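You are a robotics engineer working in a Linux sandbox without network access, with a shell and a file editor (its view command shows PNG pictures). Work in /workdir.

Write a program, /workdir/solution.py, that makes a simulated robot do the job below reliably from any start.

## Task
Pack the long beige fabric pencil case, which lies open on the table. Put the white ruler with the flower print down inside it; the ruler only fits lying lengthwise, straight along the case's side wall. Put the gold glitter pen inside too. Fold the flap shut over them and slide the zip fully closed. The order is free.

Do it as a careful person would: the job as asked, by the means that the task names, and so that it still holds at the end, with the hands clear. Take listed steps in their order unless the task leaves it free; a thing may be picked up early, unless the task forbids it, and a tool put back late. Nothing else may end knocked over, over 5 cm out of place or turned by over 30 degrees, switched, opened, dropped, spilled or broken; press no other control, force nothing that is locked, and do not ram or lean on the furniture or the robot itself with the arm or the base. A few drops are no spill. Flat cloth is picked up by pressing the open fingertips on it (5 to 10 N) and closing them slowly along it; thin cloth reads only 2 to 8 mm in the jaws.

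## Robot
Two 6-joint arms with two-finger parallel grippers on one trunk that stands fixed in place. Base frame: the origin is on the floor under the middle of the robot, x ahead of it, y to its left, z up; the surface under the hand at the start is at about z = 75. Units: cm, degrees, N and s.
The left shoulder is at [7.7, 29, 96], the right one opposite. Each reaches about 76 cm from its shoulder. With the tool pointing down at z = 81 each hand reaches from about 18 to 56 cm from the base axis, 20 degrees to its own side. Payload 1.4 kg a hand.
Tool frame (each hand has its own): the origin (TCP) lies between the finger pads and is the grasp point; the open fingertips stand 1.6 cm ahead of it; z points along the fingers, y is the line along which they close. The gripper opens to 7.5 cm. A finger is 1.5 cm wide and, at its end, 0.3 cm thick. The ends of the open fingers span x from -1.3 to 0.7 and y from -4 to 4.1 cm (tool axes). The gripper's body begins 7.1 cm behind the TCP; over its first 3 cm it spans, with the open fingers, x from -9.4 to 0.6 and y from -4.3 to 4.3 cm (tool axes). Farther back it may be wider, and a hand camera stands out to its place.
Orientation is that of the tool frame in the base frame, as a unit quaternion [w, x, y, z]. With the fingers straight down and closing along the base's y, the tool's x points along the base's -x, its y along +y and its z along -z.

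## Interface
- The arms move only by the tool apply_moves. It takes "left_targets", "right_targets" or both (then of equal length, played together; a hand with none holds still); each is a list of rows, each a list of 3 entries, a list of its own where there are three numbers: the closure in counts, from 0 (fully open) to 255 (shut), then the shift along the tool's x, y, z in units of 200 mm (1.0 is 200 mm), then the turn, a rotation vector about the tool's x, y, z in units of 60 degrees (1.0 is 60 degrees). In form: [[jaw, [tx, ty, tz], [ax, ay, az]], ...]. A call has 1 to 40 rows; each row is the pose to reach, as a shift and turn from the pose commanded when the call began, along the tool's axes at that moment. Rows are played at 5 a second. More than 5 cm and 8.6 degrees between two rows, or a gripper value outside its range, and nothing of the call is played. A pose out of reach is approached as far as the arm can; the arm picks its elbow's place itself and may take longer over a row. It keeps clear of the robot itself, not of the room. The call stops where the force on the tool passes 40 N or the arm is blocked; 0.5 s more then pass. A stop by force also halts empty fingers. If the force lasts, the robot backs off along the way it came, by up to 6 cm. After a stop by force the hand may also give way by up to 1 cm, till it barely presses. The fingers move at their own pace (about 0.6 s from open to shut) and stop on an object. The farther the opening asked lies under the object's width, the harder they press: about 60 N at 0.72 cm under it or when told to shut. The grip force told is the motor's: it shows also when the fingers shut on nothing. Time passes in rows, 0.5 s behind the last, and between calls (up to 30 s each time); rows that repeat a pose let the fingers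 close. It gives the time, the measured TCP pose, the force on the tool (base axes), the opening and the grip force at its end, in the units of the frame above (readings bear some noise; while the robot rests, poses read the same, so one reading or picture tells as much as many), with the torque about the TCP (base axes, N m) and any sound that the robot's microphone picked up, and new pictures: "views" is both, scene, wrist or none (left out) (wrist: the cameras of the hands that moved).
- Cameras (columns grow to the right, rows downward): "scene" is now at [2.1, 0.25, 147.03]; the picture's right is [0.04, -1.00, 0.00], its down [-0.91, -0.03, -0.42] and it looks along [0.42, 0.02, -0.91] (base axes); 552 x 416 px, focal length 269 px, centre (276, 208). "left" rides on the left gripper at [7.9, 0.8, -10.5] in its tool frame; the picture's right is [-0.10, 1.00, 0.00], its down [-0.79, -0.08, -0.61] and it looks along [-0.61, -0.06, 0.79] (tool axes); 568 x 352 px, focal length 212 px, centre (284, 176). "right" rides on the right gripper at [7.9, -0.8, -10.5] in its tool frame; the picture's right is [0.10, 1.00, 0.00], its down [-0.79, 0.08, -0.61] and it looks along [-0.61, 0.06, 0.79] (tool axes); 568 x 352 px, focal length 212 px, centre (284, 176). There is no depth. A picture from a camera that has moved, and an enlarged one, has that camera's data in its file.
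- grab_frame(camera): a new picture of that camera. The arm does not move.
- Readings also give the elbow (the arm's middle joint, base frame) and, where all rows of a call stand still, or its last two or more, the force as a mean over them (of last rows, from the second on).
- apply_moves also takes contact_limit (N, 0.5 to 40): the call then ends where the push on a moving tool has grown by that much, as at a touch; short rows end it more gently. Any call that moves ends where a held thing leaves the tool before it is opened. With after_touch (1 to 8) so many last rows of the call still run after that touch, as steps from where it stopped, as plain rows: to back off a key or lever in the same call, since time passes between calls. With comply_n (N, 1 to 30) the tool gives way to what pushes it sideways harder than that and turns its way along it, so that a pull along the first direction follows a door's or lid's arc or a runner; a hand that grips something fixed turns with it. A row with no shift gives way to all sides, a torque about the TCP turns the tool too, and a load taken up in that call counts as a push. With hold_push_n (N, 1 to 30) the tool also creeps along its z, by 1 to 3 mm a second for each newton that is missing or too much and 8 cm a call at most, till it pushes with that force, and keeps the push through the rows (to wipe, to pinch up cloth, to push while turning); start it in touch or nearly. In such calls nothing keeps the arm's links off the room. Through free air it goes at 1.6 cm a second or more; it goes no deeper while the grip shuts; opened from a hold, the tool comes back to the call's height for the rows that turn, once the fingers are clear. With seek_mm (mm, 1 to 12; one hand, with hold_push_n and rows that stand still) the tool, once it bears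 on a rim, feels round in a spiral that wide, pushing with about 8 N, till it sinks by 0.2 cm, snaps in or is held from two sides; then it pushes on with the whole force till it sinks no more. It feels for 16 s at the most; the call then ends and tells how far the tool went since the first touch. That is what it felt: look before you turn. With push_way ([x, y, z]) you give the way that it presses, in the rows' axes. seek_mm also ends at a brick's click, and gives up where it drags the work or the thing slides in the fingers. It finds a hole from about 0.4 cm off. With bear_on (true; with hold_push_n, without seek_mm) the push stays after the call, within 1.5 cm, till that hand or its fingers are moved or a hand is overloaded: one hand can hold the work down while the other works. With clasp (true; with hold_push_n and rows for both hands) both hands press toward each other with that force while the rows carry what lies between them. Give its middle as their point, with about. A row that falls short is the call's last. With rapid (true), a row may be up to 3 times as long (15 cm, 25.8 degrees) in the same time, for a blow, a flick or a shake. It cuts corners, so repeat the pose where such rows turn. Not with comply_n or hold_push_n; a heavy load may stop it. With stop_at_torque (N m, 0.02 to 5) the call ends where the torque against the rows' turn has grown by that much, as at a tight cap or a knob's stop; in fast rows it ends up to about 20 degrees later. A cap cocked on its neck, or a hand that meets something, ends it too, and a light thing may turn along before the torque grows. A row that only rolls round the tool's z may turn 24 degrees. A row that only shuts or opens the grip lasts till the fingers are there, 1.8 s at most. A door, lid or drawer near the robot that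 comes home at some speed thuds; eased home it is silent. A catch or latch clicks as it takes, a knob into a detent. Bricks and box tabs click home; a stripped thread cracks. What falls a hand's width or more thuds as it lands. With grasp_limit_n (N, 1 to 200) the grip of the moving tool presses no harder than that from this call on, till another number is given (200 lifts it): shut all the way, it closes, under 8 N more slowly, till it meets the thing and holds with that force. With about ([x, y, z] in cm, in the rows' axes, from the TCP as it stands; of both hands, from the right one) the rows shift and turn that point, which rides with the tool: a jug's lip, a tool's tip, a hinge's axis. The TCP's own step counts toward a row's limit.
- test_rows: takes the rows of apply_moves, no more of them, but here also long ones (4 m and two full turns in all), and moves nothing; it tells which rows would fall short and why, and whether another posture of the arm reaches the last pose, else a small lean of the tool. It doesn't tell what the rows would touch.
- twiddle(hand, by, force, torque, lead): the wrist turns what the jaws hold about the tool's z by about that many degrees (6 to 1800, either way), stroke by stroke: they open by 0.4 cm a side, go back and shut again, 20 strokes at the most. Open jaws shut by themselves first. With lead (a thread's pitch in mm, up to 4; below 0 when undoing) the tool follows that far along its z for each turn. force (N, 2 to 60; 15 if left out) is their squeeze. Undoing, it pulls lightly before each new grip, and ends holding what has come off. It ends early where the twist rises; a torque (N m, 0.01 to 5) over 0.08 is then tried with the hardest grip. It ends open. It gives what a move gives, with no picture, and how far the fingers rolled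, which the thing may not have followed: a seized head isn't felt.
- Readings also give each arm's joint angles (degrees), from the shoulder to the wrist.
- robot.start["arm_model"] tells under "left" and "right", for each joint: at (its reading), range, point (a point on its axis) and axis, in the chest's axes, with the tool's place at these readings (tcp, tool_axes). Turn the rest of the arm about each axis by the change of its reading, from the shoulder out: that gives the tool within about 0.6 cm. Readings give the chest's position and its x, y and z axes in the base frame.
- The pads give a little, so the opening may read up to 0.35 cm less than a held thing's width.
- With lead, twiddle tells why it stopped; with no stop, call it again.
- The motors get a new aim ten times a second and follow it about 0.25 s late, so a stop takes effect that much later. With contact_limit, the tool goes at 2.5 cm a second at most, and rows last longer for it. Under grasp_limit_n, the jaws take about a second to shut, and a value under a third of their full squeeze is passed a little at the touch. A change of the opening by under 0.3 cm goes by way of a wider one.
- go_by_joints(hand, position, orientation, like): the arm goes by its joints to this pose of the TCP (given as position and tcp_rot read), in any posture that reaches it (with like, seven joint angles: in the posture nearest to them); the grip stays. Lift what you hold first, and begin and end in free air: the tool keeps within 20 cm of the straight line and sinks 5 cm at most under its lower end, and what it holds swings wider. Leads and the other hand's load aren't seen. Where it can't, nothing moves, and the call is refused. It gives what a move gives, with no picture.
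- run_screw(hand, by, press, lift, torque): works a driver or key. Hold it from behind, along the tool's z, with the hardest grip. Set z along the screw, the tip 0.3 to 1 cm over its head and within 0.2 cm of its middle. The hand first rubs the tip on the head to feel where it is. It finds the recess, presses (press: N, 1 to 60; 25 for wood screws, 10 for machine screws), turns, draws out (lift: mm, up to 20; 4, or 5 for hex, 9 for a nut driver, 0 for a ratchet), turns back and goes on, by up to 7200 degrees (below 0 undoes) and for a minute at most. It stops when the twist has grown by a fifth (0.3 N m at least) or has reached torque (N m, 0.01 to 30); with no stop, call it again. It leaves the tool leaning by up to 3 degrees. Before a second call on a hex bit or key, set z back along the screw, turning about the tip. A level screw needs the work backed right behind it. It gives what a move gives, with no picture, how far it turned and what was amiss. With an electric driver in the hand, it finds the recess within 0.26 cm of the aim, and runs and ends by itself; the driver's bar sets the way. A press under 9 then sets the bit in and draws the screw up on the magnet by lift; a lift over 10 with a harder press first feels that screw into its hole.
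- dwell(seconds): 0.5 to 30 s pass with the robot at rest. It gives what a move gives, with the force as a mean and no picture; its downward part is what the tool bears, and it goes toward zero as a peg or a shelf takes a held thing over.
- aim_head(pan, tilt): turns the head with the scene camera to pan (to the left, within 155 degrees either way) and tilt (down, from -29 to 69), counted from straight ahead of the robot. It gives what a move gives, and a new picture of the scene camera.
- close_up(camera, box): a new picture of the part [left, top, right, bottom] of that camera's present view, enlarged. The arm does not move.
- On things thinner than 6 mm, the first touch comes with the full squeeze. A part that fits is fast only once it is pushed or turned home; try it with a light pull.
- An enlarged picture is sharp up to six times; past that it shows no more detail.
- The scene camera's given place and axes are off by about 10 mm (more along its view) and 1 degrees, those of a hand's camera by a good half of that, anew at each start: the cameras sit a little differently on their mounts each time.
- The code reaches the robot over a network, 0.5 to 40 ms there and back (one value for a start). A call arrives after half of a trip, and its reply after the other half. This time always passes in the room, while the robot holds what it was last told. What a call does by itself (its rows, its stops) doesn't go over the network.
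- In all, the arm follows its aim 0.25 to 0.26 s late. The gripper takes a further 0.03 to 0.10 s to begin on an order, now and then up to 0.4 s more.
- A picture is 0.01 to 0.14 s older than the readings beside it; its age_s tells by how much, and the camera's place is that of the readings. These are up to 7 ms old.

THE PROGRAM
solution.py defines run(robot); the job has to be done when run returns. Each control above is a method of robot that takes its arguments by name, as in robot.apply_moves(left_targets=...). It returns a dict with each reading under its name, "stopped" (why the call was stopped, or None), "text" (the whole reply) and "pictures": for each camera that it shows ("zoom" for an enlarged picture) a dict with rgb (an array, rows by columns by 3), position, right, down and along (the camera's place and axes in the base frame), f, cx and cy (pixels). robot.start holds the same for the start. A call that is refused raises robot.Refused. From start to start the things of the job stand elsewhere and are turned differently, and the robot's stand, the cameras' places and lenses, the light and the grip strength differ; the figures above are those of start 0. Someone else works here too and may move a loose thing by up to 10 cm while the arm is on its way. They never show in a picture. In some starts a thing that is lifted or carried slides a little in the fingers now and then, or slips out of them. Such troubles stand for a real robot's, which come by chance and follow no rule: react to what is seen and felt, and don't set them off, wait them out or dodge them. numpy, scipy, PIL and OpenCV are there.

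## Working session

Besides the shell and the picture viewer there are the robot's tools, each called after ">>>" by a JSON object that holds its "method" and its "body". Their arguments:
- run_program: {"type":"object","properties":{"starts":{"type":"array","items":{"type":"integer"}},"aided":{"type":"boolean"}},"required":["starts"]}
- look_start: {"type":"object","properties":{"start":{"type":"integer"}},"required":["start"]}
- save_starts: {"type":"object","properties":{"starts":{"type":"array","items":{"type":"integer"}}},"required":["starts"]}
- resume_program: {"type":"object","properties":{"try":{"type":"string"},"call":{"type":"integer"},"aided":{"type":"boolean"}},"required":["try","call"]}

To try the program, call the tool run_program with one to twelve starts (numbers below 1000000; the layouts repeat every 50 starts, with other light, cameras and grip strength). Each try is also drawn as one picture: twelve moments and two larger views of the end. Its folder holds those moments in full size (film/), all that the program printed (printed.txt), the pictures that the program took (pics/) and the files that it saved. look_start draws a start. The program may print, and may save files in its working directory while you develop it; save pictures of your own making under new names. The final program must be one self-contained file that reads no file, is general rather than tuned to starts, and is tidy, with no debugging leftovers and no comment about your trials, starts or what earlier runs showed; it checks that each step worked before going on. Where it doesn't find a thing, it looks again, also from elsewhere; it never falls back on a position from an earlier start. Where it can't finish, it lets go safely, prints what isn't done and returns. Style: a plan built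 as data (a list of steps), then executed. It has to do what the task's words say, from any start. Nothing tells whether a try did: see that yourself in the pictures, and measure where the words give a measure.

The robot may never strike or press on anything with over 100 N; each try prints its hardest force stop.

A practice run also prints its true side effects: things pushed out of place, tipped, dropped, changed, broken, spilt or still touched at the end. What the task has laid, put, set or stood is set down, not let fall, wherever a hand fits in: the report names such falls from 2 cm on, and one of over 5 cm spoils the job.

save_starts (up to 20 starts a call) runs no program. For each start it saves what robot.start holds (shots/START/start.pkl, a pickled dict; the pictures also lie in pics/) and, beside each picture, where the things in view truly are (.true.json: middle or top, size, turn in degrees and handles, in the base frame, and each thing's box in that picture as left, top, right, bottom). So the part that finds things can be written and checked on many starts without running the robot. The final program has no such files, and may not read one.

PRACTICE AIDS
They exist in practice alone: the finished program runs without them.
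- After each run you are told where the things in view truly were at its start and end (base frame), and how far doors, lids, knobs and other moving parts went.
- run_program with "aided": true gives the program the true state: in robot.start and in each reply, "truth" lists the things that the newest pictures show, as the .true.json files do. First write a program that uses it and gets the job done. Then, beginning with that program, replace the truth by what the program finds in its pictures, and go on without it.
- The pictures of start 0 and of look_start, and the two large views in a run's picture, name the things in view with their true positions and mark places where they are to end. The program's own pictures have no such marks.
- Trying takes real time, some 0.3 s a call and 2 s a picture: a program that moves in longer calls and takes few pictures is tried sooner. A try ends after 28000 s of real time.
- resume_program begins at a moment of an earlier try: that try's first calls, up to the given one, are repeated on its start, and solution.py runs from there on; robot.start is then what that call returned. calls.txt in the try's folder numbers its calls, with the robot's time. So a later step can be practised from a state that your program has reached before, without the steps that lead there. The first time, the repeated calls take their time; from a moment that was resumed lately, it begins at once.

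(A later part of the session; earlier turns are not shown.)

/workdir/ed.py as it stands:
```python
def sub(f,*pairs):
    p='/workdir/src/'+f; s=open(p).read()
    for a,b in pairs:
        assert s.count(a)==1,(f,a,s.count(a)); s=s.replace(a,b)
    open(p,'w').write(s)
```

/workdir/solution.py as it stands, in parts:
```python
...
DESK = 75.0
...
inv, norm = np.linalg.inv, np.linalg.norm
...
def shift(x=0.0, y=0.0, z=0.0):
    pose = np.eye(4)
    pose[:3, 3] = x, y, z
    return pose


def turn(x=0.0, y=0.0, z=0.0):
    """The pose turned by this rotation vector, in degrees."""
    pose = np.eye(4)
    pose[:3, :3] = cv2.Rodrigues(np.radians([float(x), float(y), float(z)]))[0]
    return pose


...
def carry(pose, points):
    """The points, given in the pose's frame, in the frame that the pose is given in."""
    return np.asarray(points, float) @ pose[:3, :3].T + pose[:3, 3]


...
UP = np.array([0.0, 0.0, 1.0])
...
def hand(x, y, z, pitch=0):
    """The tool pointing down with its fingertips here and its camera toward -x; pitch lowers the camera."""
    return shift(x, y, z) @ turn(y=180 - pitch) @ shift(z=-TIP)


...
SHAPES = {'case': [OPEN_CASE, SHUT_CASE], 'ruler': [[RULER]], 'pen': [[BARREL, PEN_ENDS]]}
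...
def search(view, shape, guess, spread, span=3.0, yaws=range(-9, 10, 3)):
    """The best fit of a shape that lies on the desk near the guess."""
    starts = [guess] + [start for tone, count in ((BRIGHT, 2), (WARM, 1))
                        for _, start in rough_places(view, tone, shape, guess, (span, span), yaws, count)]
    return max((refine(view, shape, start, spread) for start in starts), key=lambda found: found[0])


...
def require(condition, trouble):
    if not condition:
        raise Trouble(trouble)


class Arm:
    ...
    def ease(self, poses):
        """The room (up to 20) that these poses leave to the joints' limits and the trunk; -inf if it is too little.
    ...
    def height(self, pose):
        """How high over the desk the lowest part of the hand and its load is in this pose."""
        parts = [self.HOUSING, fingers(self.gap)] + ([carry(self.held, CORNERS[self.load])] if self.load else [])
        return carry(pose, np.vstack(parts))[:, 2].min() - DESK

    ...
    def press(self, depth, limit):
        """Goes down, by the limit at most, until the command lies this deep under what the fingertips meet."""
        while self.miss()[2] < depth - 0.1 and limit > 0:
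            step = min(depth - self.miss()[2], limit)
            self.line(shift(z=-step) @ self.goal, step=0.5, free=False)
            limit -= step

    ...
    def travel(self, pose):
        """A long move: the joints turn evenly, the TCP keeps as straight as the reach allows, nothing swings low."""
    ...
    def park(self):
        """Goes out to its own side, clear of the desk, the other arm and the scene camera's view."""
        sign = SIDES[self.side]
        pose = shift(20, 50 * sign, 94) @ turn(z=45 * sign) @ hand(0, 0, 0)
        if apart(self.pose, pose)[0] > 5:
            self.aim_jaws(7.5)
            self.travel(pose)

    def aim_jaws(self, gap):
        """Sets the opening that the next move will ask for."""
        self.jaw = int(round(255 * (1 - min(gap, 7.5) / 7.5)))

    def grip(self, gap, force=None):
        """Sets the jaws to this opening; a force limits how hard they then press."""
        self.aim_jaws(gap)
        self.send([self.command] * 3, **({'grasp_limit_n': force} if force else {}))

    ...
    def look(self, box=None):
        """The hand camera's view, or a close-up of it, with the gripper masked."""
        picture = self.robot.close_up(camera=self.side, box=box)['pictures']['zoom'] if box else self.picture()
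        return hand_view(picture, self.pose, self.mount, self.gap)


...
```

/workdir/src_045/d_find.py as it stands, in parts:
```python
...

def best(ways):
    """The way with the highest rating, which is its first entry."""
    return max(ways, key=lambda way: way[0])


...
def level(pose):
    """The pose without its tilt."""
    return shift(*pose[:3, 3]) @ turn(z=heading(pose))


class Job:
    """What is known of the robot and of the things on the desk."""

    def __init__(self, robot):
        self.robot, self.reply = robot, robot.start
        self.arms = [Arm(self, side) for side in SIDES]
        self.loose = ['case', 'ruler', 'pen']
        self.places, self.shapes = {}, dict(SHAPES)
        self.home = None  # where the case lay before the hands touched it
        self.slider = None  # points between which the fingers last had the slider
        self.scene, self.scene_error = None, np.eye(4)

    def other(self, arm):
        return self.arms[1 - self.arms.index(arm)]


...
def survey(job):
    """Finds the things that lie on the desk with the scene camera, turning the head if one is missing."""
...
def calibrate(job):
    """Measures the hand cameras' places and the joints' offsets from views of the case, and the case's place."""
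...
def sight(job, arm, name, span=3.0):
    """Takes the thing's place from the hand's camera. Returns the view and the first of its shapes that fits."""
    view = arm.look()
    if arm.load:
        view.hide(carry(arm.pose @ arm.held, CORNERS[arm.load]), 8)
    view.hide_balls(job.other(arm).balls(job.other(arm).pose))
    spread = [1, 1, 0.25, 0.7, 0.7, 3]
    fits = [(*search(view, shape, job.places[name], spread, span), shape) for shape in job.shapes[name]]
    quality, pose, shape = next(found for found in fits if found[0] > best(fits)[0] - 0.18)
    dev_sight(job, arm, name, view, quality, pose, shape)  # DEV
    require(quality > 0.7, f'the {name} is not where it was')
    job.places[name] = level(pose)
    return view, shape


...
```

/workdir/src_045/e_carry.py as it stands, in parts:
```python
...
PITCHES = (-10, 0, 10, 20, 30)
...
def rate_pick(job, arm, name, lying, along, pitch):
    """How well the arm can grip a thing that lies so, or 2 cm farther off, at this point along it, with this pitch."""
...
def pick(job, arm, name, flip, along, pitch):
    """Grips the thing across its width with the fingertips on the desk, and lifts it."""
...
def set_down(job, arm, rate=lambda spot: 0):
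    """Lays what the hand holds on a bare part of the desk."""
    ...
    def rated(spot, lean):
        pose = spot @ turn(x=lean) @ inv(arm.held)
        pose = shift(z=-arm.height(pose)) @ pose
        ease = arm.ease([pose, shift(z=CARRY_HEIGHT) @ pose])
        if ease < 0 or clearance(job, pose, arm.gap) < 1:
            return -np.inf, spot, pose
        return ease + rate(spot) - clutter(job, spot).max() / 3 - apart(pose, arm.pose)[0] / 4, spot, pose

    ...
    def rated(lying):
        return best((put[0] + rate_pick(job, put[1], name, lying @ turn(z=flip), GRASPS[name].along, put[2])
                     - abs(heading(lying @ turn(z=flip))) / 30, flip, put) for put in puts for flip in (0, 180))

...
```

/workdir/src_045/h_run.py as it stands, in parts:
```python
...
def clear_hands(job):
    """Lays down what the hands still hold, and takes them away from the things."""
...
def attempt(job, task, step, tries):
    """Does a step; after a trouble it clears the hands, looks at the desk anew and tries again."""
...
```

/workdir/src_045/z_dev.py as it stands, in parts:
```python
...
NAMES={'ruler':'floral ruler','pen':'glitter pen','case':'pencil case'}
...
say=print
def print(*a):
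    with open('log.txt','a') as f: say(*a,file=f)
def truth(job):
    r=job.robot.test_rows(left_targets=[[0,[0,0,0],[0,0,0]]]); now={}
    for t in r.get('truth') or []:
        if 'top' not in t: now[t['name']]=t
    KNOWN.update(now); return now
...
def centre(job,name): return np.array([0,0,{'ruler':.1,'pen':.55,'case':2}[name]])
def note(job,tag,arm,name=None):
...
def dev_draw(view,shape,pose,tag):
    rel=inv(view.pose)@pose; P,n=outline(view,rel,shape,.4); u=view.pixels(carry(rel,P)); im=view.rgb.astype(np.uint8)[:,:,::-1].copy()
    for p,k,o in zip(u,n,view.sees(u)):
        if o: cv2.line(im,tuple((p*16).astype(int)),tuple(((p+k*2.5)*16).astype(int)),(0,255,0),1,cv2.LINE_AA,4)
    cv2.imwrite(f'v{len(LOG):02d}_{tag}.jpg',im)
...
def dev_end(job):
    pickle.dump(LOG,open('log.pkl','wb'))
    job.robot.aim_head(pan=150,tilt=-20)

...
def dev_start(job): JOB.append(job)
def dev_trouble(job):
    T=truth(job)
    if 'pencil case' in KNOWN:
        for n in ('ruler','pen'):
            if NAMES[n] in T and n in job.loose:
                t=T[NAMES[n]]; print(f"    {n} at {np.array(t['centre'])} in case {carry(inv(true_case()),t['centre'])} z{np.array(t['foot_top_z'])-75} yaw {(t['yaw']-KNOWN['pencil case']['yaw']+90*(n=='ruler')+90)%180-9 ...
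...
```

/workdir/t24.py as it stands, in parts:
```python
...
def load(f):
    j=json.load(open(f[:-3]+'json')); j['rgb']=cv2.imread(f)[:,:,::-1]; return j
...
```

```bash
cd /workdir && cat src/e_carry.py src/f_pack.py
```

```text
from d_find import *

# ---------------------------------------- picking up and carrying

CARRY_HEIGHT = 7.0
PITCHES = (-10, 0, 10, 20, 30)
Grasp = collections.namedtuple('Grasp', 'along opening width force')
GRASPS = {'ruler': Grasp(0.0, 4.7, 3.0, 18), 'pen': Grasp(-4.5, 3.5, 1.0, 25)}
CASE_BOX, RING_BOX = np.array([[(-9.2, -4.0, -1.0), (9.2, 2.4, 4.8)], [(9.2, -1.9, -1.0), (12.8, 2.1, 3.8)]])


def clearance(job, pose, gap):
    """How far a hand in this pose, with its jaws at this gap, stays from the case, its open flap and its ring."""
    local = carry(inv(job.places['case']) @ pose, np.vstack([fingers(gap), Arm.HOUSING]))
    return min(norm(local - np.clip(local, *box), axis=1).min() for box in (CASE_BOX, RING_BOX))


def clear_of_ring(job, name):
    """The shift along the case that takes the thing out from under the key ring, if it lies there."""
    case, free = job.places['case'], RING_BOX[1, 0] + 1.8
    footprint = np.mgrid[-1:1:17j, -1:1:3j, 0:1].reshape(3, -1).T * CORNERS[name].max(0)
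    x, y, _ = carry(inv(case) @ job.places[name], footprint).T
    return shift(*case[:3, 0] * (free - x[(x > 8) & (abs(y) < 3)].min(initial=free)))


def room_around(job, name, pose):
    """How far a thing in this pose is from the other things, seen from above."""
    def axis(pose):
        return carry(pose, np.outer(np.linspace(-8, 8, 9), [1, 0, 0]))[:, :2]

    return min(cdist(axis(pose), axis(job.places[other])).min() for other in job.loose if other != name)


def rate_pick(job, arm, name, lying, along, pitch):
    """How well the arm can grip a thing that lies so, or 2 cm farther off, at this point along it, with this pitch."""
    poses = [lying @ hand(along - back, 0, z, pitch) for back, z in ((0, 0), (0, -1), (2, 4), (3, 10))]
    outward = poses[0][:3, 3] - arm_root(arm.side)
    ease = min(arm.ease(poses), max(arm.ease([shift(*2 * outward / norm(outward)) @ poses[0]]), -40))
    room = clearance(job, poses[0], GRASPS[name].opening)
    return ease - abs(pitch) / 2 - 6 * max(1.5 - room, 0) if room > 0.15 else -np.inf


def pick(job, arm, name, flip, along, pitch):
    """Grips the thing across its width with the fingertips on the desk, and lifts it."""
    grasp = GRASPS[name]
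    job.places[name] = job.places[name] @ turn(z=flip)

    def above(z, back=0):
        return job.places[name] @ hand(along - back, 0, z, pitch)

    arm.aim_jaws(7.5)
    arm.travel(above(10, 3))
    sight(job, arm, name, 5)
    hover = (3.5, 2) if clearance(job, above(3.5, 2), 7.5) > 1.5 else (6.5, 1)
    print('hover', hover, round(clearance(job, above(3.5, 2), 7.5), 1), round(clearance(job, above(0), grasp.opening), 1))  # DEV
    arm.settle(above(*hover))
    sight(job, arm, name)
    require(apart(arm.goal, above(*hover))[0] < 1.5, f'the {name} has moved')
    arm.grip(grasp.opening)
    arm.settle(above(1.5))
    arm.line(above(-0.4), step=0.6, free=False)
    arm.press(0.7, 1.5)
    arm.grip(0, grasp.force)
    require(abs(arm.gap - grasp.width) < 0.4, f'the fingers missed the {name}')
    arm.load, arm.held, arm.width = name, inv(hand(along, 0, 0, pitch)), arm.gap
    note(job, 'gripped', arm)  # DEV
    low, high = (clear_of_ring(job, name) @ above(z) for z in (1.1, CARRY_HEIGHT))
    print('aside', apart(low, above(1.1))[0].round(1))  # DEV
    arm.follow(between(arm.goal, above(1.1), 0.7, 5) + between(above(1.1), low, 1, 5) + between(low, high, 2, 5))
    note(job, 'lifted', arm)  # DEV
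    require(arm.holds, f'the {name} slipped out')


def clutter(job, spot, eye=None):
    """How much the desk's colours stand out at and around a thing in this spot: under it, or behind it for the eye."""
    points = carry(spot, np.mgrid[-10:11, -4:5, 0:1].reshape(3, -1).T)
    if eye is not None:
        points = eye + (points - eye) * (eye[2] - DESK) / np.maximum(eye[2] - points[:, 2:], 0.1)
    colours = sample(job.scene.soft, job.scene.project(carry(inv(job.scene_error), points)))
    return abs(colours - np.median(colours, 0)).max(1)


def set_down(job, arm, rate=lambda spot: 0):
    """Lays what the hand holds on a bare part of the desk."""
    name = arm.load

    def rated(spot, lean):
        pose = spot @ turn(x=lean) @ inv(arm.held)
        pose = shift(z=-arm.height(pose)) @ pose
        ease = arm.ease([pose, shift(z=CARRY_HEIGHT) @ pose])
        if ease < 0 or clearance(job, pose, arm.gap) < 1:
            return -np.inf, spot, pose
        return ease + rate(spot) - clutter(job, spot).max() / 3 - apart(pose, arm.pose)[0] / 4, spot, pose

    lean = min((0, 65, -65), key=lambda lean: (turn(x=lean) @ inv(arm.held))[2, 2])
    spots = [shift(x, y, DESK) @ turn(z=z)
             for x in range(34, 47, 4) for y in range(-28, 29, 4) for z in range(0, 360, 30)]
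    rating, spot, pose = best(rated(spot, lean) for spot in spots if room_around(job, name, spot) > 9)
    print('set down', name, round(rating) if rating > -1e9 else rating, spot[:2, 3], round(heading(spot)), lean)  # DEV
    require(rating > -np.inf, f'there is no place to lay the {name}')
    arm.travel(shift(z=CARRY_HEIGHT) @ pose)
    arm.line(shift(z=0.5) @ pose)
    arm.press(0.4, 2.5)
    arm.load, job.places[name] = None, spot
    arm.grip(arm.gap + 1.5)
    arm.line(shift(z=CARRY_HEIGHT + 2) @ pose)
    arm.park()


def choose_way(job, name, puts):
    """The best of the puts (rating, arm, pitch, ...), with the end to pick the thing by.

    Where none goes well with the way the thing lies, the thing is first laid where one does.
    """
    def rated(lying):
        return best((put[0] + rate_pick(job, put[1], name, lying @ turn(z=flip), GRASPS[name].along, put[2])
                     - abs(heading(lying @ turn(z=flip))) / 30, flip, put) for put in puts for flip in (0, 180))

    puts = [put for put in puts if put[0] > -np.inf]
    require(puts, 'the case is out of reach')
    if rated(job.places[name])[0] < -15:
        picks = itertools.product(job.arms, (0, 180), (0, -3, 3, -5.5, 5.5), PITCHES)
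        rating, arm, *way = best((rate_pick(job, arm, name, job.places[name] @ turn(z=flip), along, pitch) - abs(along),
                                  arm, flip, along, pitch) for arm, flip, along, pitch in picks)
        print('relay', name, rating, arm.side, way)  # DEV
        require(rating > -np.inf, f'the {name} is out of reach')
        pick(job, arm, name, *way)
        set_down(job, arm, lambda spot: rated(spot)[0])
    rating, flip, put = rated(job.places[name])
    print(name, 'plan', round(rating), flip, put[1].side, put[2:])  # DEV
    return flip, *put[1:]


def on_edge(giver):
    """From the ruler's frame to one whose z runs across its face toward the hand that takes it from the giver."""
    return shift(z=0.1) @ turn(x=90 * SIDES[giver.side])


def face_grip(pitch):
    """The grip on the faces of the ruler on edge, just under its upper edge."""
    return hand(-4, 0, 0.35, pitch)


def meeting_place(job, giver, gives, taker, takes):
    """Where both hands, gripping so, can hold the ruler: near where it lies, and over the bare desk."""
    def rated(pose):
        near = norm(pose[:2, 3] - job.places['ruler'][:2, 3]) / 3 + 3 * max(9 - room_around(job, 'ruler', pose), 0)
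        grips = [(giver, [pose @ gives, pose @ gives @ shift(x=1, z=-9)]),
                 (taker, [pose @ takes, pose @ takes @ shift(z=-8)])]
        if min(carry(poses[0], arm.HOUSING)[:, 2].min() for arm, poses in grips) < DESK + 6.5:
            return -np.inf, pose
        behind = clutter(job, pose, (grips[0][1][1] @ giver.mount)[:3, 3]).mean()
        return min(arm.ease(poses) for arm, poses in grips) - near - behind / 4, pose

    rating, pose = best(rated(shift(x, y, DESK + z) @ turn(z=yaw) @ turn(y=-tilt) @ turn(x=-roll * SIDES[giver.side]))
                        for z in (8.5, 12) for x in (42, 37, 47) for y in range(-30, 31, 6) for yaw in (0, -20, 20)
                        for tilt in (0, -15, 15) for roll in (45, 33, 57))
    print('meeting', rating, pose[:3, 3], rotation_vector(pose).round(), 'room', room_around(job, 'ruler', pose))  # DEV
    require(rating > -np.inf, 'the hands can not meet')
    return pose


def take_ruler(job, giver, flip, pitch, taker_pitch):
    """Picks the ruler up by its edges and passes it to the other hand, which grips its faces."""
    taker, takes = job.other(giver), on_edge(giver) @ face_grip(taker_pitch)
    meeting = meeting_place(job, giver, hand(0, 0, 0, pitch), taker, takes)
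    waiting, sign = meeting @ takes @ shift(z=-8), SIDES[taker.side]
    waiting[1, 3] = sign * max(sign * waiting[1, 3], sign * job.places['ruler'][1, 3] + 24, sign * meeting[1, 3] + 18)
    taker.aim_jaws(2.5)
    if taker.ease([waiting]) > 0:
        taker.travel(waiting)
    pick(job, giver, 'ruler', flip, 0, pitch)
    giver.travel(meeting @ inv(giver.held))
    measure_load(giver, giver, [1, 0.03, 0.2, 0.3, 4, 0.3])
    taker.travel(giver.pose @ giver.held @ takes @ shift(z=-8))
    require(giver.holds, 'the ruler slipped out')
    grip = giver.pose @ giver.held @ takes
    taker.settle(grip @ shift(z=-2.5), 0.3)
    taker.settle(grip, step=1.0)
    note(job, 'met', giver)  # DEV
    taker.grip(0.9)
    with contextlib.suppress(Trouble):
        taker.grip(0, 25)
    if taker.gap > 0.3:
        taker.grip(0)
    require(0.05 < taker.gap < 0.3, 'the second hand missed the ruler')
    taker.load, taker.held, taker.width = 'ruler', inv(takes), taker.gap
    giver.load = None
    giver.grip(6)
    note(job, 'taken', taker)  # DEV
    giver.aim_jaws(7.5)
    giver.line(giver.goal @ shift(z=-4), giver.goal @ shift(x=1, z=-9))
    measure_load(taker, giver, [1, 0.6, 0.3, 1, 1, 4])
    giver.park()
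    return taker
from e_carry import *


# ---------------------------------------- packing

# Leans for going into the opening, each with its cost.
RULER_ROLLS = ((-18, 0), (-10, 2), (-28, 5), (10, 2))
PEN_ROLLS = ((-20, 0), (-10, 3), (-28, 3), (0, 7), (10, 12))


def slot(case, roll, flip):
    """The middle of the case's opening, leaning by the roll."""
    return case @ shift(0, -0.97, 3.5) @ turn(x=-roll) @ turn(z=flip)


def ruler_path(case, roll, flip):
    """Poses of the ruler on edge: one end dips in and slides home, the other follows, and it goes down."""
    floor = -3.05 / np.cos(np.radians(roll))
    corners = ((-7.2, 5.0, 10), (-7.2, 1.5, 10), (-7.2, -0.9, 10), (-8.45, -0.9, 10), (-8.5, -0.9, 0), (-8.3, floor, 0))
    return [slot(case, roll, flip) @ shift(x, 0, z) @ turn(y=-tilt) @ shift(8.2, 0, 1.55) for x, z, tilt in corners]


def pen_path(case, roll, flip):
    """Poses of the pen, gripped near its high end: the low end dips in, slides home and goes down to the floor."""
    corners = ((-5.0, 7.5), (-5.0, 3.8), (-5.0, 1.3), (-3.4, 1.0), (-3.4, -0.1))
    return [slot(case, roll, flip) @ shift(x, 0, z) @ turn(y=11) @ shift(4.5, 0, -0.55) for x, z in corners]


def put_in(job, arm, path, gaps, lean):
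    """Brings the load along the path into the case and sets the jaws to the gaps; they come out along the lean."""
    name = arm.load
    arm.travel(path()[0])
    sight(job, arm, 'case')
    high, over, *way, down = path()
    arm.settle(over, 0.2)
    note(job, 'over', arm)  # DEV
    for poses in (way, [down]):
        require(arm.holds, f'the {name} slipped out')
        arm.line(*poses, step=0.7, free=False)
        note(job, 'in', arm)  # DEV
        require(arm.miss()[2] < 0.7, f'the {name} does not go in')
    for gap in gaps:
        arm.grip(gap)
    require(abs(arm.gap - arm.width) > 0.12, f'the {name} stays between the fingers')
    arm.load = None
    job.loose.remove(name)
    out = slot(job.places['case'], lean, 0)[:3, 2]
    arm.line(shift(*3 * out) @ arm.goal, step=0.6, free=False)
    arm.line(high)
    note(job, 'let go', arm, name)  # DEV
    arm.park()


def pack_ruler(job):
    """Puts the ruler into the case on its edge, leaning so that it lies down on its print where the arms allow."""
    def puts(giver):
        for (roll, cost), flip, pitch in itertools.product(RULER_ROLLS, (0, 180), (15, 5, 25, 35)):
            poses = [pose @ face_grip(pitch) for pose in ruler_path(job.places['case'], roll, flip)]
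            print_up = SIDES[giver.side] * np.cos(np.radians(flip)) * roll < 0
            yield job.other(giver).ease(poses) - cost - abs(pitch - 15) / 3 - 30 * print_up, roll, flip, pitch

    def path():
        return [pose @ inv(taker.held @ on_edge(giver)) for pose in ruler_path(job.places['case'], roll, flip)]

    if 'ruler' not in job.loose:
        return
    chosen = {giver: best(puts(giver)) for giver in job.arms}
    ways = [(rating, giver, pitch, *put) for giver, (rating, *put) in chosen.items() for pitch in PITCHES]
    end, giver, pitch, roll, flip, taker_pitch = choose_way(job, 'ruler', ways)
    taker = take_ruler(job, giver, end, pitch, taker_pitch)
    put_in(job, taker, path, [0.65], np.sign(roll) * max(abs(roll), 23))


def pack_pen(job):
    """Lowers the pen into the case, one end first."""
    def puts(arm, pitch):
        for (roll, cost), flip in itertools.product(PEN_ROLLS, (0, 180)):
            poses = [pose @ hand(along, 0, 0, pitch) for pose in pen_path(job.places['case'], roll, flip)]
            yield arm.ease(poses) - cost, arm, pitch, roll, flip

    def path():
        return [pose @ inv(arm.held) for pose in pen_path(job.places['case'], roll, flip)]

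    if 'pen' not in job.loose:
        return
    along = GRASPS['pen'].along
    ways = [best(puts(arm, pitch)) for arm in job.arms for pitch in PITCHES]
    end, arm, pitch, roll, flip = choose_way(job, 'pen', ways)
    pick(job, arm, 'pen', end, along, pitch)
    put_in(job, arm, path, [1.5, 0.35], roll)
```

```bash
cd /workdir && cat src/g_close.py src/h_run.py src/z_dev.py
```

```text
from f_pack import *

# ---------------------------------------- the flap and the zip

NIB = [0.45, 0, TIP]  # the fingertips' foremost point, in the tool's frame
ZIP_OPEN, ZIP_SHUT = -7.45, 8.55  # the slider's middle along the case
STRETCHES = [(-3.0, 0), (0.5, 25), (3.5, 25), (ZIP_SHUT + 0.4, 50)]  # where a draw may end, each with its merit
PRESS, HOLD, DRAW, TUG = np.array([(0, 0, -8), (0, 0, -13), (2.5, 0, 0), (6, 0, 0)])  # forces in the case's axes
# Stances of a hand over a spot of the case, each after its cost.
UPRIGHT = [(abs(pitch) / 2 + abs(lean), turn(x=lean) @ turn(z=flip) @ hand(NIB[0], 0, 0, pitch))
           for flip in (0, 180) for pitch in range(-30, 41, 10) for lean in range(-24, 25, 8)]
LEANING = [((x * x + y * y) / 200, turn(x, y) @ turn(z=z) @ hand(0, 0, 0))
           for x in range(-56, 57, 14) for y in range(-56, 57, 14) for z in range(0, 360, 20) if np.hypot(x, y) < 60]


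class Station:
    """A hand, and a way to hold it, for work with some force at some spots on the case."""

    def __init__(self, job, arm, cost, stance, spots, force):
        self.job, self.arm, self.stance = job, arm, stance
        self.poses = [self.at(*spot) for spot in spots]
        self.rating = arm.ease(self.poses) - cost
        if self.rating > -np.inf:
            pose, force = self.poses[-1], job.places['case'][:3, :3] @ force
            _, excess = arm.give(pose, force)
            self.rating = min(self.rating, arm.ease([arm.strained(pose, force)]) - cost) - 18 * (excess - 1)

    def at(self, x, y, z):
        """The tool's pose that puts the lowest point of its fingertips at this spot of the case."""
        return self.job.places['case'] @ shift(x, y, z) @ self.stance

    def spot(self):
        """Where on the case the fingertips are."""
        return carry(inv(self.job.places['case']) @ self.arm.pose, NIB)

    def go_over(self, x, y):
        """Brings the open hand over this spot and looks at the case. Returns the view and the case's shape."""
        self.arm.aim_jaws(7.5)
        self.arm.travel(self.at(x, y, 8.5))
        return sight(self.job, self.arm, 'case', 2)

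    def touch(self, gap, way, depth=0.5):
        """Brings the fingertips, this far apart, along the way to the case's top, until they touch it."""
        self.arm.grip(gap, 30)
        self.arm.settle(self.at(*way[0]))
        self.arm.line(*(self.at(*spot) for spot in way[1:]), step=0.5, free=False)
        self.arm.press(depth, depth + 0.7)
        require(self.spot()[2] > 2.7, 'the fingers found no top to the case')

    def push(self, force, along=0):
        """Pushes with this force, given in the case's axes, and moves so far along the case."""
        axes = self.job.places['case'][:3, :3]
        self.arm.push(axes @ force, along * axes[:, 0])

    def bears(self):
        """Tells whether the fingertips press on the case's top."""
        return self.arm.reading('ft_force')[2] > 4 and 2.3 < self.spot()[2] < 4.7

    def rise(self):
        self.arm.line(shift(z=DESK + 9 - self.arm.goal[2, 3]) @ self.arm.goal, step=1.0, free=False)


def stations(job, arms, stances, spots, force):
    """The stations that reach all these spots, and can push with the force at the last one."""
    every = (Station(job, arm, cost, stance, spots, force) for arm in arms for cost, stance in stances
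             if carry(stance, Arm.HOUSING)[:, 2].min() > 0.5)
    return [station for station in every if station.rating > -np.inf]


def covered(view, case):
    """Tells whether the case's opening looks like the fabric on the other side of the zip."""
    band = prism(np.arange(-6, 6.1, 0.5), [(y, 3.95) for y in (0.8, 1.0, 1.2, 1.4)])
    fabric, opening = (np.log(sample(view.soft, view.project(carry(case, band * [1, y, 1]))) + 12) for y in (1, -1))
    return np.median(abs(fabric - opening).mean(1)) < 0.25


def fold_flap(job):
    """Sweeps the flap up by closing the fingers round the case, then presses it down."""
    found = stations(job, job.arms, UPRIGHT, [(0, -1, 1.2), (0, -1, 8.5), (0, -1, 4)], PRESS)
    require(found, 'the case is out of reach')
    station = max(found, key=lambda station: station.rating)
    arm, at = station.arm, station.at
    print('station', station.rating, arm.side, dev_stance(station))  # DEV
    job.other(arm).park()
    station.go_over(0, -0.9)
    arm.settle(at(0, -0.9, 5.5))
    arm.line(at(0, -0.9, 1.5), step=1.0)
    for gap, y in ((6.8, -0.7), (6.1, -0.45), (5.4, -0.2), (5.4, 0)):
        arm.aim_jaws(gap)
        arm.line(at(0, y, 1.5), free=False)
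    arm.grip(0, 10)
    note(job, 'squeezed', arm)  # DEV
    arm.grip(6.5)
    arm.line(at(0, 0, 6), step=1.0)
    station.go_over(0, -0.9)
    station.touch(0, [(0, -1.7, 6), (0, -1.5, 4.6), (0, -0.8, 3.7)])
    station.push(PRESS)
    note(job, f'pressed {station.spot()} F {arm.reading("ft_force")}', arm)  # DEV
    pressed = station.bears()
    station.rise()
    view, shape = station.go_over(0, -0.9)
    print('flap', pressed, shape is SHUT_CASE, covered(view, job.places['case']))  # DEV
    require(pressed and (shape is SHUT_CASE or covered(view, job.places['case'])), 'the flap is not shut')
    job.shapes['case'] = [SHUT_CASE]


def side_views(job):
    """Hands, with poses in which their cameras show the whole zip aslant from its side; the best come first."""
    case, views = job.places['case'], {}
    for arm, (cost, stance) in itertools.product(job.arms, LEANING):
        pose = case @ shift(z=4) @ stance @ shift(x=-1.5, z=-7.5)
        eye = (inv(case) @ pose @ arm.mount)[:3, 3] - [0, 0, 4]
        ends = carry(inv(pose @ arm.mount) @ case, [(-9.5, 0, 4.5), (9.5, 0, 4.5)])
        in_view = (abs(ends[:, :2] / ends[:, 2:] + [0, 0.45]) < [1.15, 0.27]).all()
        slant = np.degrees(np.arctan2(eye[1], eye[2]))
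        if in_view and abs(abs(slant) - 43) < 10 and arm.height(pose) > 7.5:
            rating = arm.ease([pose]) - abs(abs(slant) - 43) - abs(eye[0] - 2) - apart(arm.pose, pose)[0] / 8
            views.setdefault((arm, slant > 0), []).append((rating, arm, pose))
    ranked = sorted(map(best, views.values()), key=lambda view: -view[0])
    return [(arm, pose) for rating, arm, pose in ranked if rating > -np.inf]


def slider_signs(view, case, xs):
    """How much the slider's tab stands out from the fabric, by its ends and its grey, if its middle is at these xs."""
    eye = carry(inv(case), view.pose[:3, 3]) - [0, 0, 4]

    def colours(xs):
        points = prism(xs, [(-eye[1] / eye[2] * up, 4.65) for up in np.arange(-0.3, 0.35, 0.1)])
        return np.log(sample(view.soft, view.project(carry(case, points.reshape(len(xs), -1, 3)))) + 12)

    rear, front = (gaussian_filter(colours(xs + end), (2.8, 0, 0), order=(1, 0, 0)) for end in (-0.72, 0.72))
    overhangs = xs + 0.72 + (xs - eye[0]) * 0.65 / eye[2] > 8.8
    ends = np.where(overhangs, 0.3 * (rear * rear).mean((1, 2)), -(rear * front).mean((1, 2)))
    warmth = gaussian_filter(colours(xs - 0.35) @ [1, 0, -1], (4, 0))
    return np.sqrt(np.sqrt(np.maximum(ends, 0)) * np.maximum(np.median(warmth, 0) - warmth, 0).mean(1))


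def find_slider(job):
    """Where along the case the slider is. It looks from one side after the other until there is little doubt."""
    xs, signs, views = np.arange(-7.8, 8.8, 0.05), 0, side_views(job)
    require(views, 'neither hand can get a view of the zip')
    for arm, pose in views:
        job.other(arm).park()
        arm.aim_jaws(7.5)
        arm.travel(pose)
        view, _ = sight(job, arm, 'case', 5)
        case = job.places['case']
        view = arm.look(box_around(view, carry(case, prism((-9.5, 9.5), [(0, 4), (0, 5)])), 1.05, 95))
        expected = [ZIP_OPEN] if job.slider is None else carry(inv(case), job.slider)[:, 0]
        surprise = abs(xs - np.clip(xs, min(expected), max(expected)))
        signs = signs + slider_signs(view, case, xs) * (1 + 1.5 * np.exp(-(surprise / 1.5) ** 2))
        x = xs[signs.argmax()]
        lead = signs.max() / (signs[abs(xs - x) > 1.8].max() + 0.005)
        dev_slider(job, view, x, signs.max(), lead); print('   expected', np.round(expected, 2))  # DEV
        if lead > 2.5:
            break
    require(lead > (1 if surprise[signs.argmax()] < 1 else 1.5), 'the slider is not seen')
    return x


def plan_stretch(job, start):
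    """A station that draws the slider on from the start, and how far; and one that holds the case down, and where."""
    def drawers(arm, end):
        spots = [(start, 0, 8.5), (end, 0, 8.5), (start, 0, 4), (end + 0.5, 0, 4)]
        for station in stations(job, [arm], UPRIGHT, spots, TUG if end > ZIP_SHUT else DRAW):
            coming = [shift(-3, 9 * SIDES[arm.side], 2) @ pose for pose in station.poses[:2]]
            yield station, np.vstack([arm.balls(pose) for pose in station.poses + coming])

    def holders(arm, x):
        found = stations(job, [arm], LEANING, [(x, 0, 8.5), (x, 0, 3.5)], HOLD)
        return [(station, x, arm.balls(station.at(x, 0, 4))) for station in found]

    ways = []
    for arm in job.arms:
        holds = [hold for x in (-7.6, -4.5, 7.6) for hold in holders(job.other(arm), x)]
        for end, merit in STRETCHES:
            for (drawer, a), (holder, x, b) in itertools.product(drawers(arm, end), holds):
                if end > min(start + 1.5, ZIP_SHUT) and not start - 4 < x < end + 4:
                    room = (cdist(a[:, :3], b[:, :3]) - a[:, 3:] - b[:, 3]).min()
                    if room > 0.5:
                        rating = merit + drawer.rating + 0.7 * holder.rating + 10 * min(room, 2.5)
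                        ways.append((rating, drawer, end, holder, x))
                        ROOM[ways[-1][1:]] = room  # DEV
    require(ways, 'the zip is out of reach')
    _, drawer, end, holder, hold = best(ways)  # DEV
    print(f'stretch {start:.1f} {end:.1f} hold {hold} room {ROOM[best(ways)[1:]]:.1f}', drawer.arm.side, round(drawer.rating), dev_stance(drawer), 'holder', round(holder.rating), dev_stance(holder))  # DEV
    return best(ways)[1:]


def draw_slider(job, start):
    """One hand holds the case down; the other pinches the slider and draws it on. Tells if that was to its stop."""
    drawer, end, holder, hold = plan_stretch(job, start)
    arm = drawer.arm
    arm.park()
    holder.go_over(hold, 0)
    holder.touch(0, [(hold, 0, 5.3), (hold, 0, 3.7)])
    holder.push(HOLD)
    note(job, f'held {holder.spot()} F {holder.arm.reading("ft_force")}', holder.arm)  # DEV
    drawer.go_over(min(start + 4, end) if drawer.stance[0, 0] > 0 else start, 0)
    slant = abs(drawer.stance[2, 1])
    drawer.touch(2.0, [(start, 0, 5.3), (start, 0, 3.7)], 0.45 + slant)
    z0 = drawer.spot()[2]  # DEV
    arm.settle(shift(z=arm.miss()[2] + 0.13 - slant) @ arm.goal, 0.07)
    try:
        arm.grip(0)
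    except Trouble:
        holder.push(HOLD)
    note(job, f'pinched {drawer.spot()} from {z0:.2f}', arm); dev_holder(holder, arm)  # DEV
    require(0.2 < arm.gap < 0.8, 'the fingers missed the slider')
    offset = drawer.spot()[0] - start
    stages = [(DRAW, x) for x in np.linspace(start, end, int((end - start) / 3) + 2)[1:]]
    for force, x in stages + [(TUG, end)] * (end > ZIP_SHUT):
        require(holder.bears(), 'the case is not held down')
        slider = drawer.spot() - [offset, 0, 0]
        step = np.clip(x - slider[0], 0, 3.5)
        job.slider = carry(job.places['case'], [slider, slider + [step, 0, 0]])
        drawer.push(force, step)
        note(job, f'drawn {x:.1f} {drawer.spot()} F {arm.reading("ft_force")}', arm)  # DEV
        require(arm.gap > 0.2, 'the slider slipped out')
        job.slider = carry(job.places['case'], [drawer.spot() - [offset, 0, 0]])
    dev_holder(holder, arm)  # DEV
    drawer.push(DRAW / 3)
    arm.grip(2.2)
    for station in (drawer, holder):
        station.rise()
        station.arm.park()
    note(job, 'zipped', arm)  # DEV
    return end > ZIP_SHUT


def close_zip(job):
    """Closes the zip stretch by stretch, until the slider has been drawn against its stop and is seen there."""
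    x = find_slider(job)
    while True:
        start, stopped = x, draw_slider(job, x)
        x = find_slider(job)
        require(x > min(start + 1, ZIP_SHUT - 0.9), 'the slider has not moved on')
        if stopped and (x > ZIP_SHUT - 0.45 or x < start + 0.2):
            return


def put_back(job):
    """Looks whether the work has pushed the case away from its place, and if so lifts it back there."""
    for _ in range(3):
        distance, angle = apart(job.places['case'], job.home)
        if distance < 3 and angle < 15:
            return
        found = stations(job, job.arms, [(cost, stance) for cost, stance in UPRIGHT if abs(stance[2, 1]) < 0.2],
                         [(0, 0, 8.5), (0, 0, 1.0)], PRESS / 8)
        require(found, 'the case is out of reach')
        station = max(found, key=lambda way: way.rating + way.arm.ease([job.home @ shift(z=2) @ way.stance]))
        arm, home = station.arm, job.home @ shift(z=1) @ station.stance
        job.other(arm).park()
        station.go_over(0, 0)
        arm.settle(station.at(0, 0, 5.5))
        arm.line(station.at(0, 0, 1), step=1.0)
        arm.grip(0, 10)
        require(arm.gap > 4, 'the fingers missed the case')
        arm.line(station.at(0, 0, 2), shift(z=1) @ home, shift(z=-0.3) @ home, step=1.0, free=False)
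        arm.grip(7.5)
        station.rise()
        job.places['case'] = job.home
        station.go_over(0, 0)
    raise Trouble('the case is out of its place')
from g_close import *


# ---------------------------------------- the plan

def clear_hands(job):
    """Lays down what the hands still hold, and takes them away from the things."""
    job.reply = job.robot.dwell(seconds=0.5)
    for arm in job.arms:
        if arm.load and not arm.holds:
            job.places[arm.load], arm.load = arm.pose @ arm.held, None
    for arm in sorted(job.arms, key=lambda arm: arm.load is not None):
        with contextlib.suppress(Trouble):
            if arm.height(arm.pose) < 13:
                if not arm.load:
                    arm.grip(arm.gap + 0.7)
                arm.goal = arm.pose
                arm.line(arm.goal @ shift(z=-5), step=1.0, free=False)
        with contextlib.suppress(Trouble):
            arm.line(shift(z=max(CARRY_HEIGHT - arm.height(arm.goal), 0)) @ arm.goal)
        if arm.load:
            set_down(job, arm)
        arm.park()


# What each step is for, the step, and how many tries it gets.
PLAN = [('find the case, the ruler and the pen', survey, 3),
        ('measure the arms against the case', calibrate, 4),
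        ('put the ruler into the case', pack_ruler, 25),
        ('put the pen into the case', pack_pen, 15),
        ('fold the flap shut', fold_flap, 4),
        ('close the zip', close_zip, 16),
        ('leave the case in its place', put_back, 3),
        ('take the hands away', clear_hands, 3)]


def attempt(job, task, step, tries):
    """Does a step; after a trouble it clears the hands, looks at the desk anew and tries again."""
    for count in range(tries):
        try:
            if count:
                clear_hands(job)
                survey(job)
            step(job)
            return True
        except (Trouble, job.robot.Refused) as trouble:
            print(f'Trying to {task}: {trouble}')
            say(f'[{job.reply["t"]:.0f}] {step.__name__}: {str(trouble)[:100]}'); dev_trouble(job)  # DEV
    return False


def run(robot):
    job = Job(robot)
    dev_start(job)  # DEV
    for index, (task, step, tries) in enumerate(PLAN):
        if not attempt(job, task, step, tries):
            attempt(job, *PLAN[-1])
            print('Not done:', '; '.join(task for task, _, _ in PLAN[index:-1]))
            dev_end(job)  # DEV
            return
    print('The ruler and the pen are in the case, and its zip is closed.')
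    dev_end(job)  # DEV
import pickle
np.set_printoptions(precision=2,suppress=True,linewidth=170)
NAMES={'ruler':'floral ruler','pen':'glitter pen','case':'pencil case'}
KNOWN={}; LOG=[]
say=print
def print(*a):
    with open('log.txt','a') as f: say(*a,file=f)
def truth(job):
    r=job.robot.test_rows(left_targets=[[0,[0,0,0],[0,0,0]]]); now={}
    for t in r.get('truth') or []:
        if 'top' not in t: now[t['name']]=t
    KNOWN.update(now); return now
def true_case():
    c=KNOWN['pencil case']; return shift(*c['centre'])@turn(z=c['yaw'])@shift(z=-2)
def centre(job,name): return np.array([0,0,{'ruler':.1,'pen':.55,'case':2}[name]])
def note(job,tag,arm,name=None):
    T=truth(job); name=name or arm.load; s=f"  [{job.reply['t']:.0f}s] {tag} {arm.side[0]} gap {arm.gap:.2f} miss {arm.miss()}"
    if 'pencil case' in KNOWN:
        C=true_case()
        if name and NAMES[name] in T:
            t=T[NAMES[name]]; s+=f" | {name} in case {carry(inv(C),t['centre'])} z{np.array(t['foot_top_z'])-75} yaw {(t['yaw']-KNOWN['pencil case']['yaw']+90*(name=='ruler')+90)%180-90:.0f} tilt {t['tilt']}"
            if tag=='let go' and name=='pen' and NAMES['ruler'] in T: s+=f" RULER tilt {T[NAMES['ruler']]['tilt']}"
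            if arm.load: s+=f" err(tool) {carry(inv(arm.pose),t['centre'])-carry(arm.held,centre(job,name))}"
        if 'pencil case' in T:
            c=T['pencil case']; d=inv(job.places['case'])@C; s+=f" | case {d[:3,3]} {rotation_vector(d)[2]:.0f} t{c['tilt']}"
        s+=''.join(f" {n[12:]} {T[n]['now']}" for n in ('pencil case flap','pencil case zip') if n in T)
    print(s)
def dev_draw(view,shape,pose,tag):
    rel=inv(view.pose)@pose; P,n=outline(view,rel,shape,.4); u=view.pixels(carry(rel,P)); im=view.rgb.astype(np.uint8)[:,:,::-1].copy()
    for p,k,o in zip(u,n,view.sees(u)):
        if o: cv2.line(im,tuple((p*16).astype(int)),tuple(((p+k*2.5)*16).astype(int)),(0,255,0),1,cv2.LINE_AA,4)
    cv2.imwrite(f'v{len(LOG):02d}_{tag}.jpg',im)
def dev_sight(job,arm,name,view,quality,pose,shape):
    T=truth(job); t=T.get(NAMES[name]); d=inv(job.places[name])@pose
    print(f"  sight {name} {arm.side[0]} q {quality:.2f} change {d[:3,3]} {rotation_vector(d)}",'err '+str(carry(inv(pose),t['centre'])-centre(job,name)) if t else '')
    dev_draw(view,shape,pose,name)
    LOG.append(dict(kind='sight',name=name,side=arm.side,rgb=view.rgb.astype(np.uint8),cam=view.pose,f=view.f,tool=arm.pose,gap=arm.gap,load=arm.load,held=arm.held,guess=job.places[name],pose=pose,truth=T))
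def dev_load(arm,view,quality,pose):
    job=JOB[0]
    T=truth(job); t=T.get(NAMES[arm.load]); d=inv(arm.pose@arm.held)@pose
    print(f"  load {arm.side[0]} q {quality:.2f} change {d[:3,3]} {rotation_vector(d)}",'err '+str(carry(inv(pose),t['centre'])-centre(job,arm.load)) if t else '')
    dev_draw(view,SHAPES[arm.load][0],pose,'load')
    LOG.append(dict(kind='load',name=arm.load,side=arm.side,rgb=view.rgb.astype(np.uint8),cam=view.pose,f=view.f,tool=arm.pose,gap=arm.gap,held=arm.held,pose=pose,truth=T))
def dev_end(job):
    pickle.dump(LOG,open('log.pkl','wb'))
    job.robot.aim_head(pan=150,tilt=-20)

JOB=[]
def dev_start(job): JOB.append(job)
def dev_trouble(job):
    T=truth(job)
    if 'pencil case' in KNOWN:
        for n in ('ruler','pen'):
            if NAMES[n] in T and n in job.loose:
                t=T[NAMES[n]]; print(f"    {n} at {np.array(t['centre'])} in case {carry(inv(true_case()),t['centre'])} z{np.array(t['foot_top_z'])-75} yaw {(t['yaw']-KNOWN['pencil case']['yaw']+90*(n=='ruler')+90)%180-90:.0f} tilt {t['tilt']}")
def dev_slider(job,view,x,a,b):
    truth(job); z=KNOWN.get('pencil case zip',{}).get('now',np.nan)
    print(f'  slider {x:.2f} true {8.55-z:.2f} sign {a:.3f} {b:.3f}')
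    LOG.append(dict(kind='slider',rgb=view.rgb.astype(np.uint8),cam=view.pose,f=view.f,centre=view.centre,pose=job.places['case'],zip=z,x=x))
def dev_stance(s):
    z=-s.stance[:3,2]; return f"[lean {np.degrees(np.arctan2(z[0],z[2])):.0f} {np.degrees(np.arctan2(z[1],z[2])):.0f} cam {np.degrees(np.arctan2(s.stance[1,0],s.stance[0,0])):.0f}]"
def dev_holder(holder,arm):
    print(f"      holder {holder.spot()} F {np.array(holder.arm.reading('ft_force'))} drawer F {np.array(arm.reading('ft_force'))}")
ROOM={}

def dev_send(arm,reply,n):
    with open('sends.txt','a') as f:
        q=solve(arm.side,arm.command)
        say(f"{reply['t']:.1f} {arm.side[0]} n{n} cmd {q.round(1)} lag {(q-arm.angles).round(1)} off {np.round(apart(arm.command,arm.read),1)} z {arm.read[2,3]:.2f} F {arm.reading('ft_force')} J {arm.reading('joint angles')}",file=f)
        if reply['stopped'] and 'left the tool' not in reply['stopped']: say(reply['text'],file=f)
```

```bash
cd /workdir && cat build.py ed.py lg.py && ls runs/043_start620 | head -60 && grep -n "ruler at\|sight ruler\|relay\|set down" runs/043_start620/log.txt | head -40; python - <<'E'
import pickle
L=pickle.load(open('runs/043_start620/log.pkl','rb'))
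for e in L:
    if e['kind']=='sight' and e['name']=='ruler':
        print(e['truth'].get('floral ruler')); break
E
```

```text
import sys,re,glob
final='final' in sys.argv
parts=sorted(glob.glob('/workdir/src/[a-y]_*.py'))+([] if final else ['/workdir/src/z_dev.py'])
out=[]
for p in parts:
    s=open(p).read()
    if not p.endswith('a_base.py'): s='\n'.join(l for l in s.split('\n') if not re.match(r'from ([a-y]_\w+ import \*|scipy)',l))
    if final: s='\n'.join(l for l in s.split('\n') if not l.endswith('# DEV'))
    out.append(s.strip('\n'))
open('/workdir/solution.py','w').write('\n\n\n'.join(out)+'\n')
def sub(f,*pairs):
    p='/workdir/src/'+f; s=open(p).read()
    for a,b in pairs:
        assert s.count(a)==1,(f,a,s.count(a)); s=s.replace(a,b)
    open(p,'w').write(s)
import sys,re
for d in sys.argv[2:]:
    print('==',d)
    for l in open(d+'/log.txt'):
        if re.search(sys.argv[1],l):
            l=re.sub(r'\s+',' ',l); l=re.sub(r'\[ ','[',l); l=re.sub(r' \]',']',l); l=re.sub(r'(\d\.\d\d)\d+',r'\1',l); print(l[:210])
calls.txt
film
film.png
log.pkl
log.txt
pics
printed.txt
solution.py
v00_ruler.jpg
v01_ruler.jpg
v02_ruler.jpg
v03_ruler.jpg
v04_load.jpg
v05_ruler.jpg
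v06_ruler.jpg
v07_load.jpg
v08_load.jpg
v09_case.jpg
v10_pen.jpg
v11_pen.jpg
v12_case.jpg
v13_case.jpg
v14_case.jpg
v15_case.jpg
v16_case.jpg
v18_case.jpg
v19_case.jpg
v20_case.jpg
v22_case.jpg
v23_case.jpg
v24_case.jpg
10:relay ruler 20.0 left [0, 0, 0]
11:  sight ruler l q 1.00 change [-0.18  0.11  0.01] [-0.   -0.04  0.02] err [ 0.56 -1.31 -0.01]
13:  sight ruler l q 1.00 change [-0.01 -0.05  0.01] [ 0.01 -0.1  -0.26] err [ 0.58 -1.26 -0.02]
17:set down ruler 46 [38.  0.] 0 0
20:    ruler at [41.4 11.  77.4] in case [-0.21  7.72  2.4 ] z[0.  4.8] yaw 62 tilt 17
29:  sight ruler r q 0.92 change [-0.19  0.17  0.1 ] [ 0.01 -0.54  0.06] err [ 0.58 -1.16  2.19]
31:  sight ruler r q 0.75 change [ 0.29 -0.19  0.45] [ 0.08 -0.38 -1.7 ] err [ 0.31 -0.96  1.75]
37:    ruler at [37.3 -8.  85.7] in case [-13.42  21.97  10.7 ] z[ 9.3 12.1] yaw 44 tilt 40
39:set down ruler 13 [38. -4.] -30 0
47:  sight ruler r q 1.00 change [ 0.28  0.56 -0.27] [0.02 0.52 0.75] err [ 0.82 -0.48  0.28]
49:  sight ruler r q 1.00 change [ 0.02  0.03 -0.08] [0.02 0.28 0.01] err [ 0.81 -0.52  0.36]
{'name': 'floral ruler', 'centre': [48.3, 28.2, 75.1], 'size': [3.1, 16.4, 0.2], 'yaw': 105.0, 'tilt': 0, 'foot_top_z': [75.0, 75.2]}
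```

```bash
cd /workdir && python - <<'E'
from ed import sub
sub('d_find.py',
('''class Job:
''','''def is_propped(pose):
    """Tells whether a thing in this pose is off the desk, at least with one end."""
    return pose[2, 3] > DESK + 1


class Job:
'''),
('''        self.home = None  # where''','''        self.fallen = set()  # what has slipped out of a hand, and may have landed on the case
        self.home = None  # where'''),
('''    spread = [1, 1, 0.25, 0.7, 0.7, 3]
    fits = [(*search(view, shape, job.places[name], spread, span), shape) for shape in job.shapes[name]]
''','''    propped = is_propped(job.places[name])
    spread = [1, 1, 0.7, 6, 4, 3] if propped else [1, 1, 0.25, 0.7, 0.7, 3]
    fits = [(*search(view, shape, job.places[name], spread, span), shape) for shape in job.shapes[name]]
'''),
('''    job.places[name] = level(pose)
    return view, shape
''','''    job.places[name] = pose if propped else level(pose)
    return view, shape


def look_for_prop(job, name):
    """If the thing seems to lie at the case, finds out with a hand's camera whether it rests on it, and how."""
    flat, scene_eye = job.places[name], job.scene.pose[:3, 3]
    axis = carry(flat, np.outer(np.linspace(-8, 8, 9), [1, 0, 0]))

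    def raised(*heights):
        ends = axis[[0, -1]] + (scene_eye - axis[[0, -1]]) * np.c_[list(heights)] / (scene_eye[2] - DESK)
        x, y, z = ends[1] - ends[0]
        return shift(*ends.mean(0)) @ turn(z=np.degrees(np.arctan2(y, x))) @ turn(y=-np.degrees(np.arcsin(z / 16)))

    if not (abs(carry(inv(job.places['case']), axis) - [1.5, -0.8, 0]) < [14, 7, 2]).all(1).any():
        return
    poses = [flat @ turn(z=z) @ hand(-3, 0, 14, pitch) for z in range(0, 360, 30) for pitch in PITCHES]
    rating, arm, pose = best((arm.ease([pose]) + 10 * pose[2, 2] ** 2, arm, pose) for arm in job.arms for pose in poses)
    require(rating > -np.inf, f'the {name} is out of reach')
    arm.aim_jaws(7.5)
    arm.travel(pose)
    view = arm.look()
    fits = [search(view, SHAPES[name][0], raised(*heights), [1, 1, 1, 8, 6, 4])
            for heights in ((0, 0), (0, 4.5), (4.5, 0), (0, 7.5), (7.5, 0), (4.5, 4.5))]
    quality, pose = best(fits)
    dev_prop(job, arm, name, view, fits)  # DEV
    arm.park()
    if quality > 0.7 and is_propped(pose):
        job.places[name] = pose
'''),
('''def best(ways):''','''PITCHES = (-10, 0, 10, 20, 30)


def best(ways):'''))
sub('e_carry.py',
('''PITCHES = (-10, 0, 10, 20, 30)
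''',''),
('''    arm.press(0.7, 1.5)
''','''    arm.press(0.7, 0.4 if is_propped(job.places[name]) else 1.5)
'''),
('''    if rated(job.places[name])[0] < -15:
''','''    if name in job.fallen:
        look_for_prop(job, name)
    if is_propped(job.places[name]) or rated(job.places[name])[0] < -15:
'''))
sub('h_run.py',
('''        if arm.load and not arm.holds:
''','''        if arm.load and not arm.holds:
            job.fallen.add(arm.load)
'''))
E
cat >> src/z_dev.py <<'E'

def dev_prop(job,arm,name,view,fits):
    T=truth(job); t=T.get(NAMES[name]); q,pose=best(fits)
    print(f"  prop {name} {arm.side[0]} qs {np.array([f[0] for f in fits])} z {pose[2,3]-75:.1f} tilt {np.degrees(np.arccos(pose[2,2])):.0f}",('err '+str(carry(inv(pose),t['centre'])-centre(job,name))+f" true tilt {t['tilt']}") if t else '')
    dev_draw(view,SHAPES[name][0],pose,'prop')
    LOG.append(dict(kind='prop',name=name,side=arm.side,rgb=view.rgb.astype(np.uint8),cam=view.pose,f=view.f,tool=arm.pose,gap=arm.gap,guess=job.places[name],pose=pose,truth=T,case=job.places['case'],eye=job.scene.pose[:3,3]))
E
cat > exp_drop.py <<'E'


def relay(job, name):
    picks = itertools.product(job.arms, (0, 180), (0, -3, 3, -5.5, 5.5), PITCHES)
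    rating, arm, *way = best((rate_pick(job, arm, name, job.places[name] @ turn(z=flip), along, pitch) - abs(along),
                              arm, flip, along, pitch) for arm, flip, along, pitch in picks)
    print('relay', name, rating, arm.side, way)
    require(rating > -np.inf, f'the {name} is out of reach')
    pick(job, arm, name, *way)
    return arm


def run(robot):
    job = Job(robot); dev_start(job)
    survey(job); calibrate(job)
    rng = np.random.default_rng(int(abs(job.places['case'][1, 3]) * 1000))
    for k in range(DROPS):
        name = WHAT[k % len(WHAT)]
        def fetch(job):
            if name in job.fallen: look_for_prop(job, name)
            arm = relay(job, name)
            note(job, 'FETCHED', arm)
            if is_propped(job.places[name]):
                set_down(job, arm); survey(job); dev_trouble(job)
                arm = relay(job, name)
            for _ in range(300):
                p = job.places['case'] @ shift(rng.uniform(-9, 9), rng.uniform(-7, 7), rng.uniform(7.5, 9)) @ turn(z=rng.uniform(0, 360)) @ turn(x=rng.uniform(-20, 20)) @ inv(arm.held)
                if arm.ease([p]) > 8 and arm.height(p) > 6.5: break
            arm.travel(p)
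            if k < DROPS - 1:
                with contextlib.suppress(Trouble): arm.grip(7.5)
                clear_hands(job); print('DROP', k, name); dev_trouble(job); survey(job)
        if name not in job.loose or not attempt(job, 'fetch', fetch, 4):
            print('GAVE UP'); say('GAVE UP', k); break
    dev_end(job)
E
cat > mkexp.sh <<'E'
cd /workdir; python build.py; echo "DROPS=$1; WHAT=$2" >> solution.py; cat exp_drop.py >> solution.py
E
bash mkexp.sh 7 "['ruler']"; python -c "import solution"
```

```text
(no output)
```

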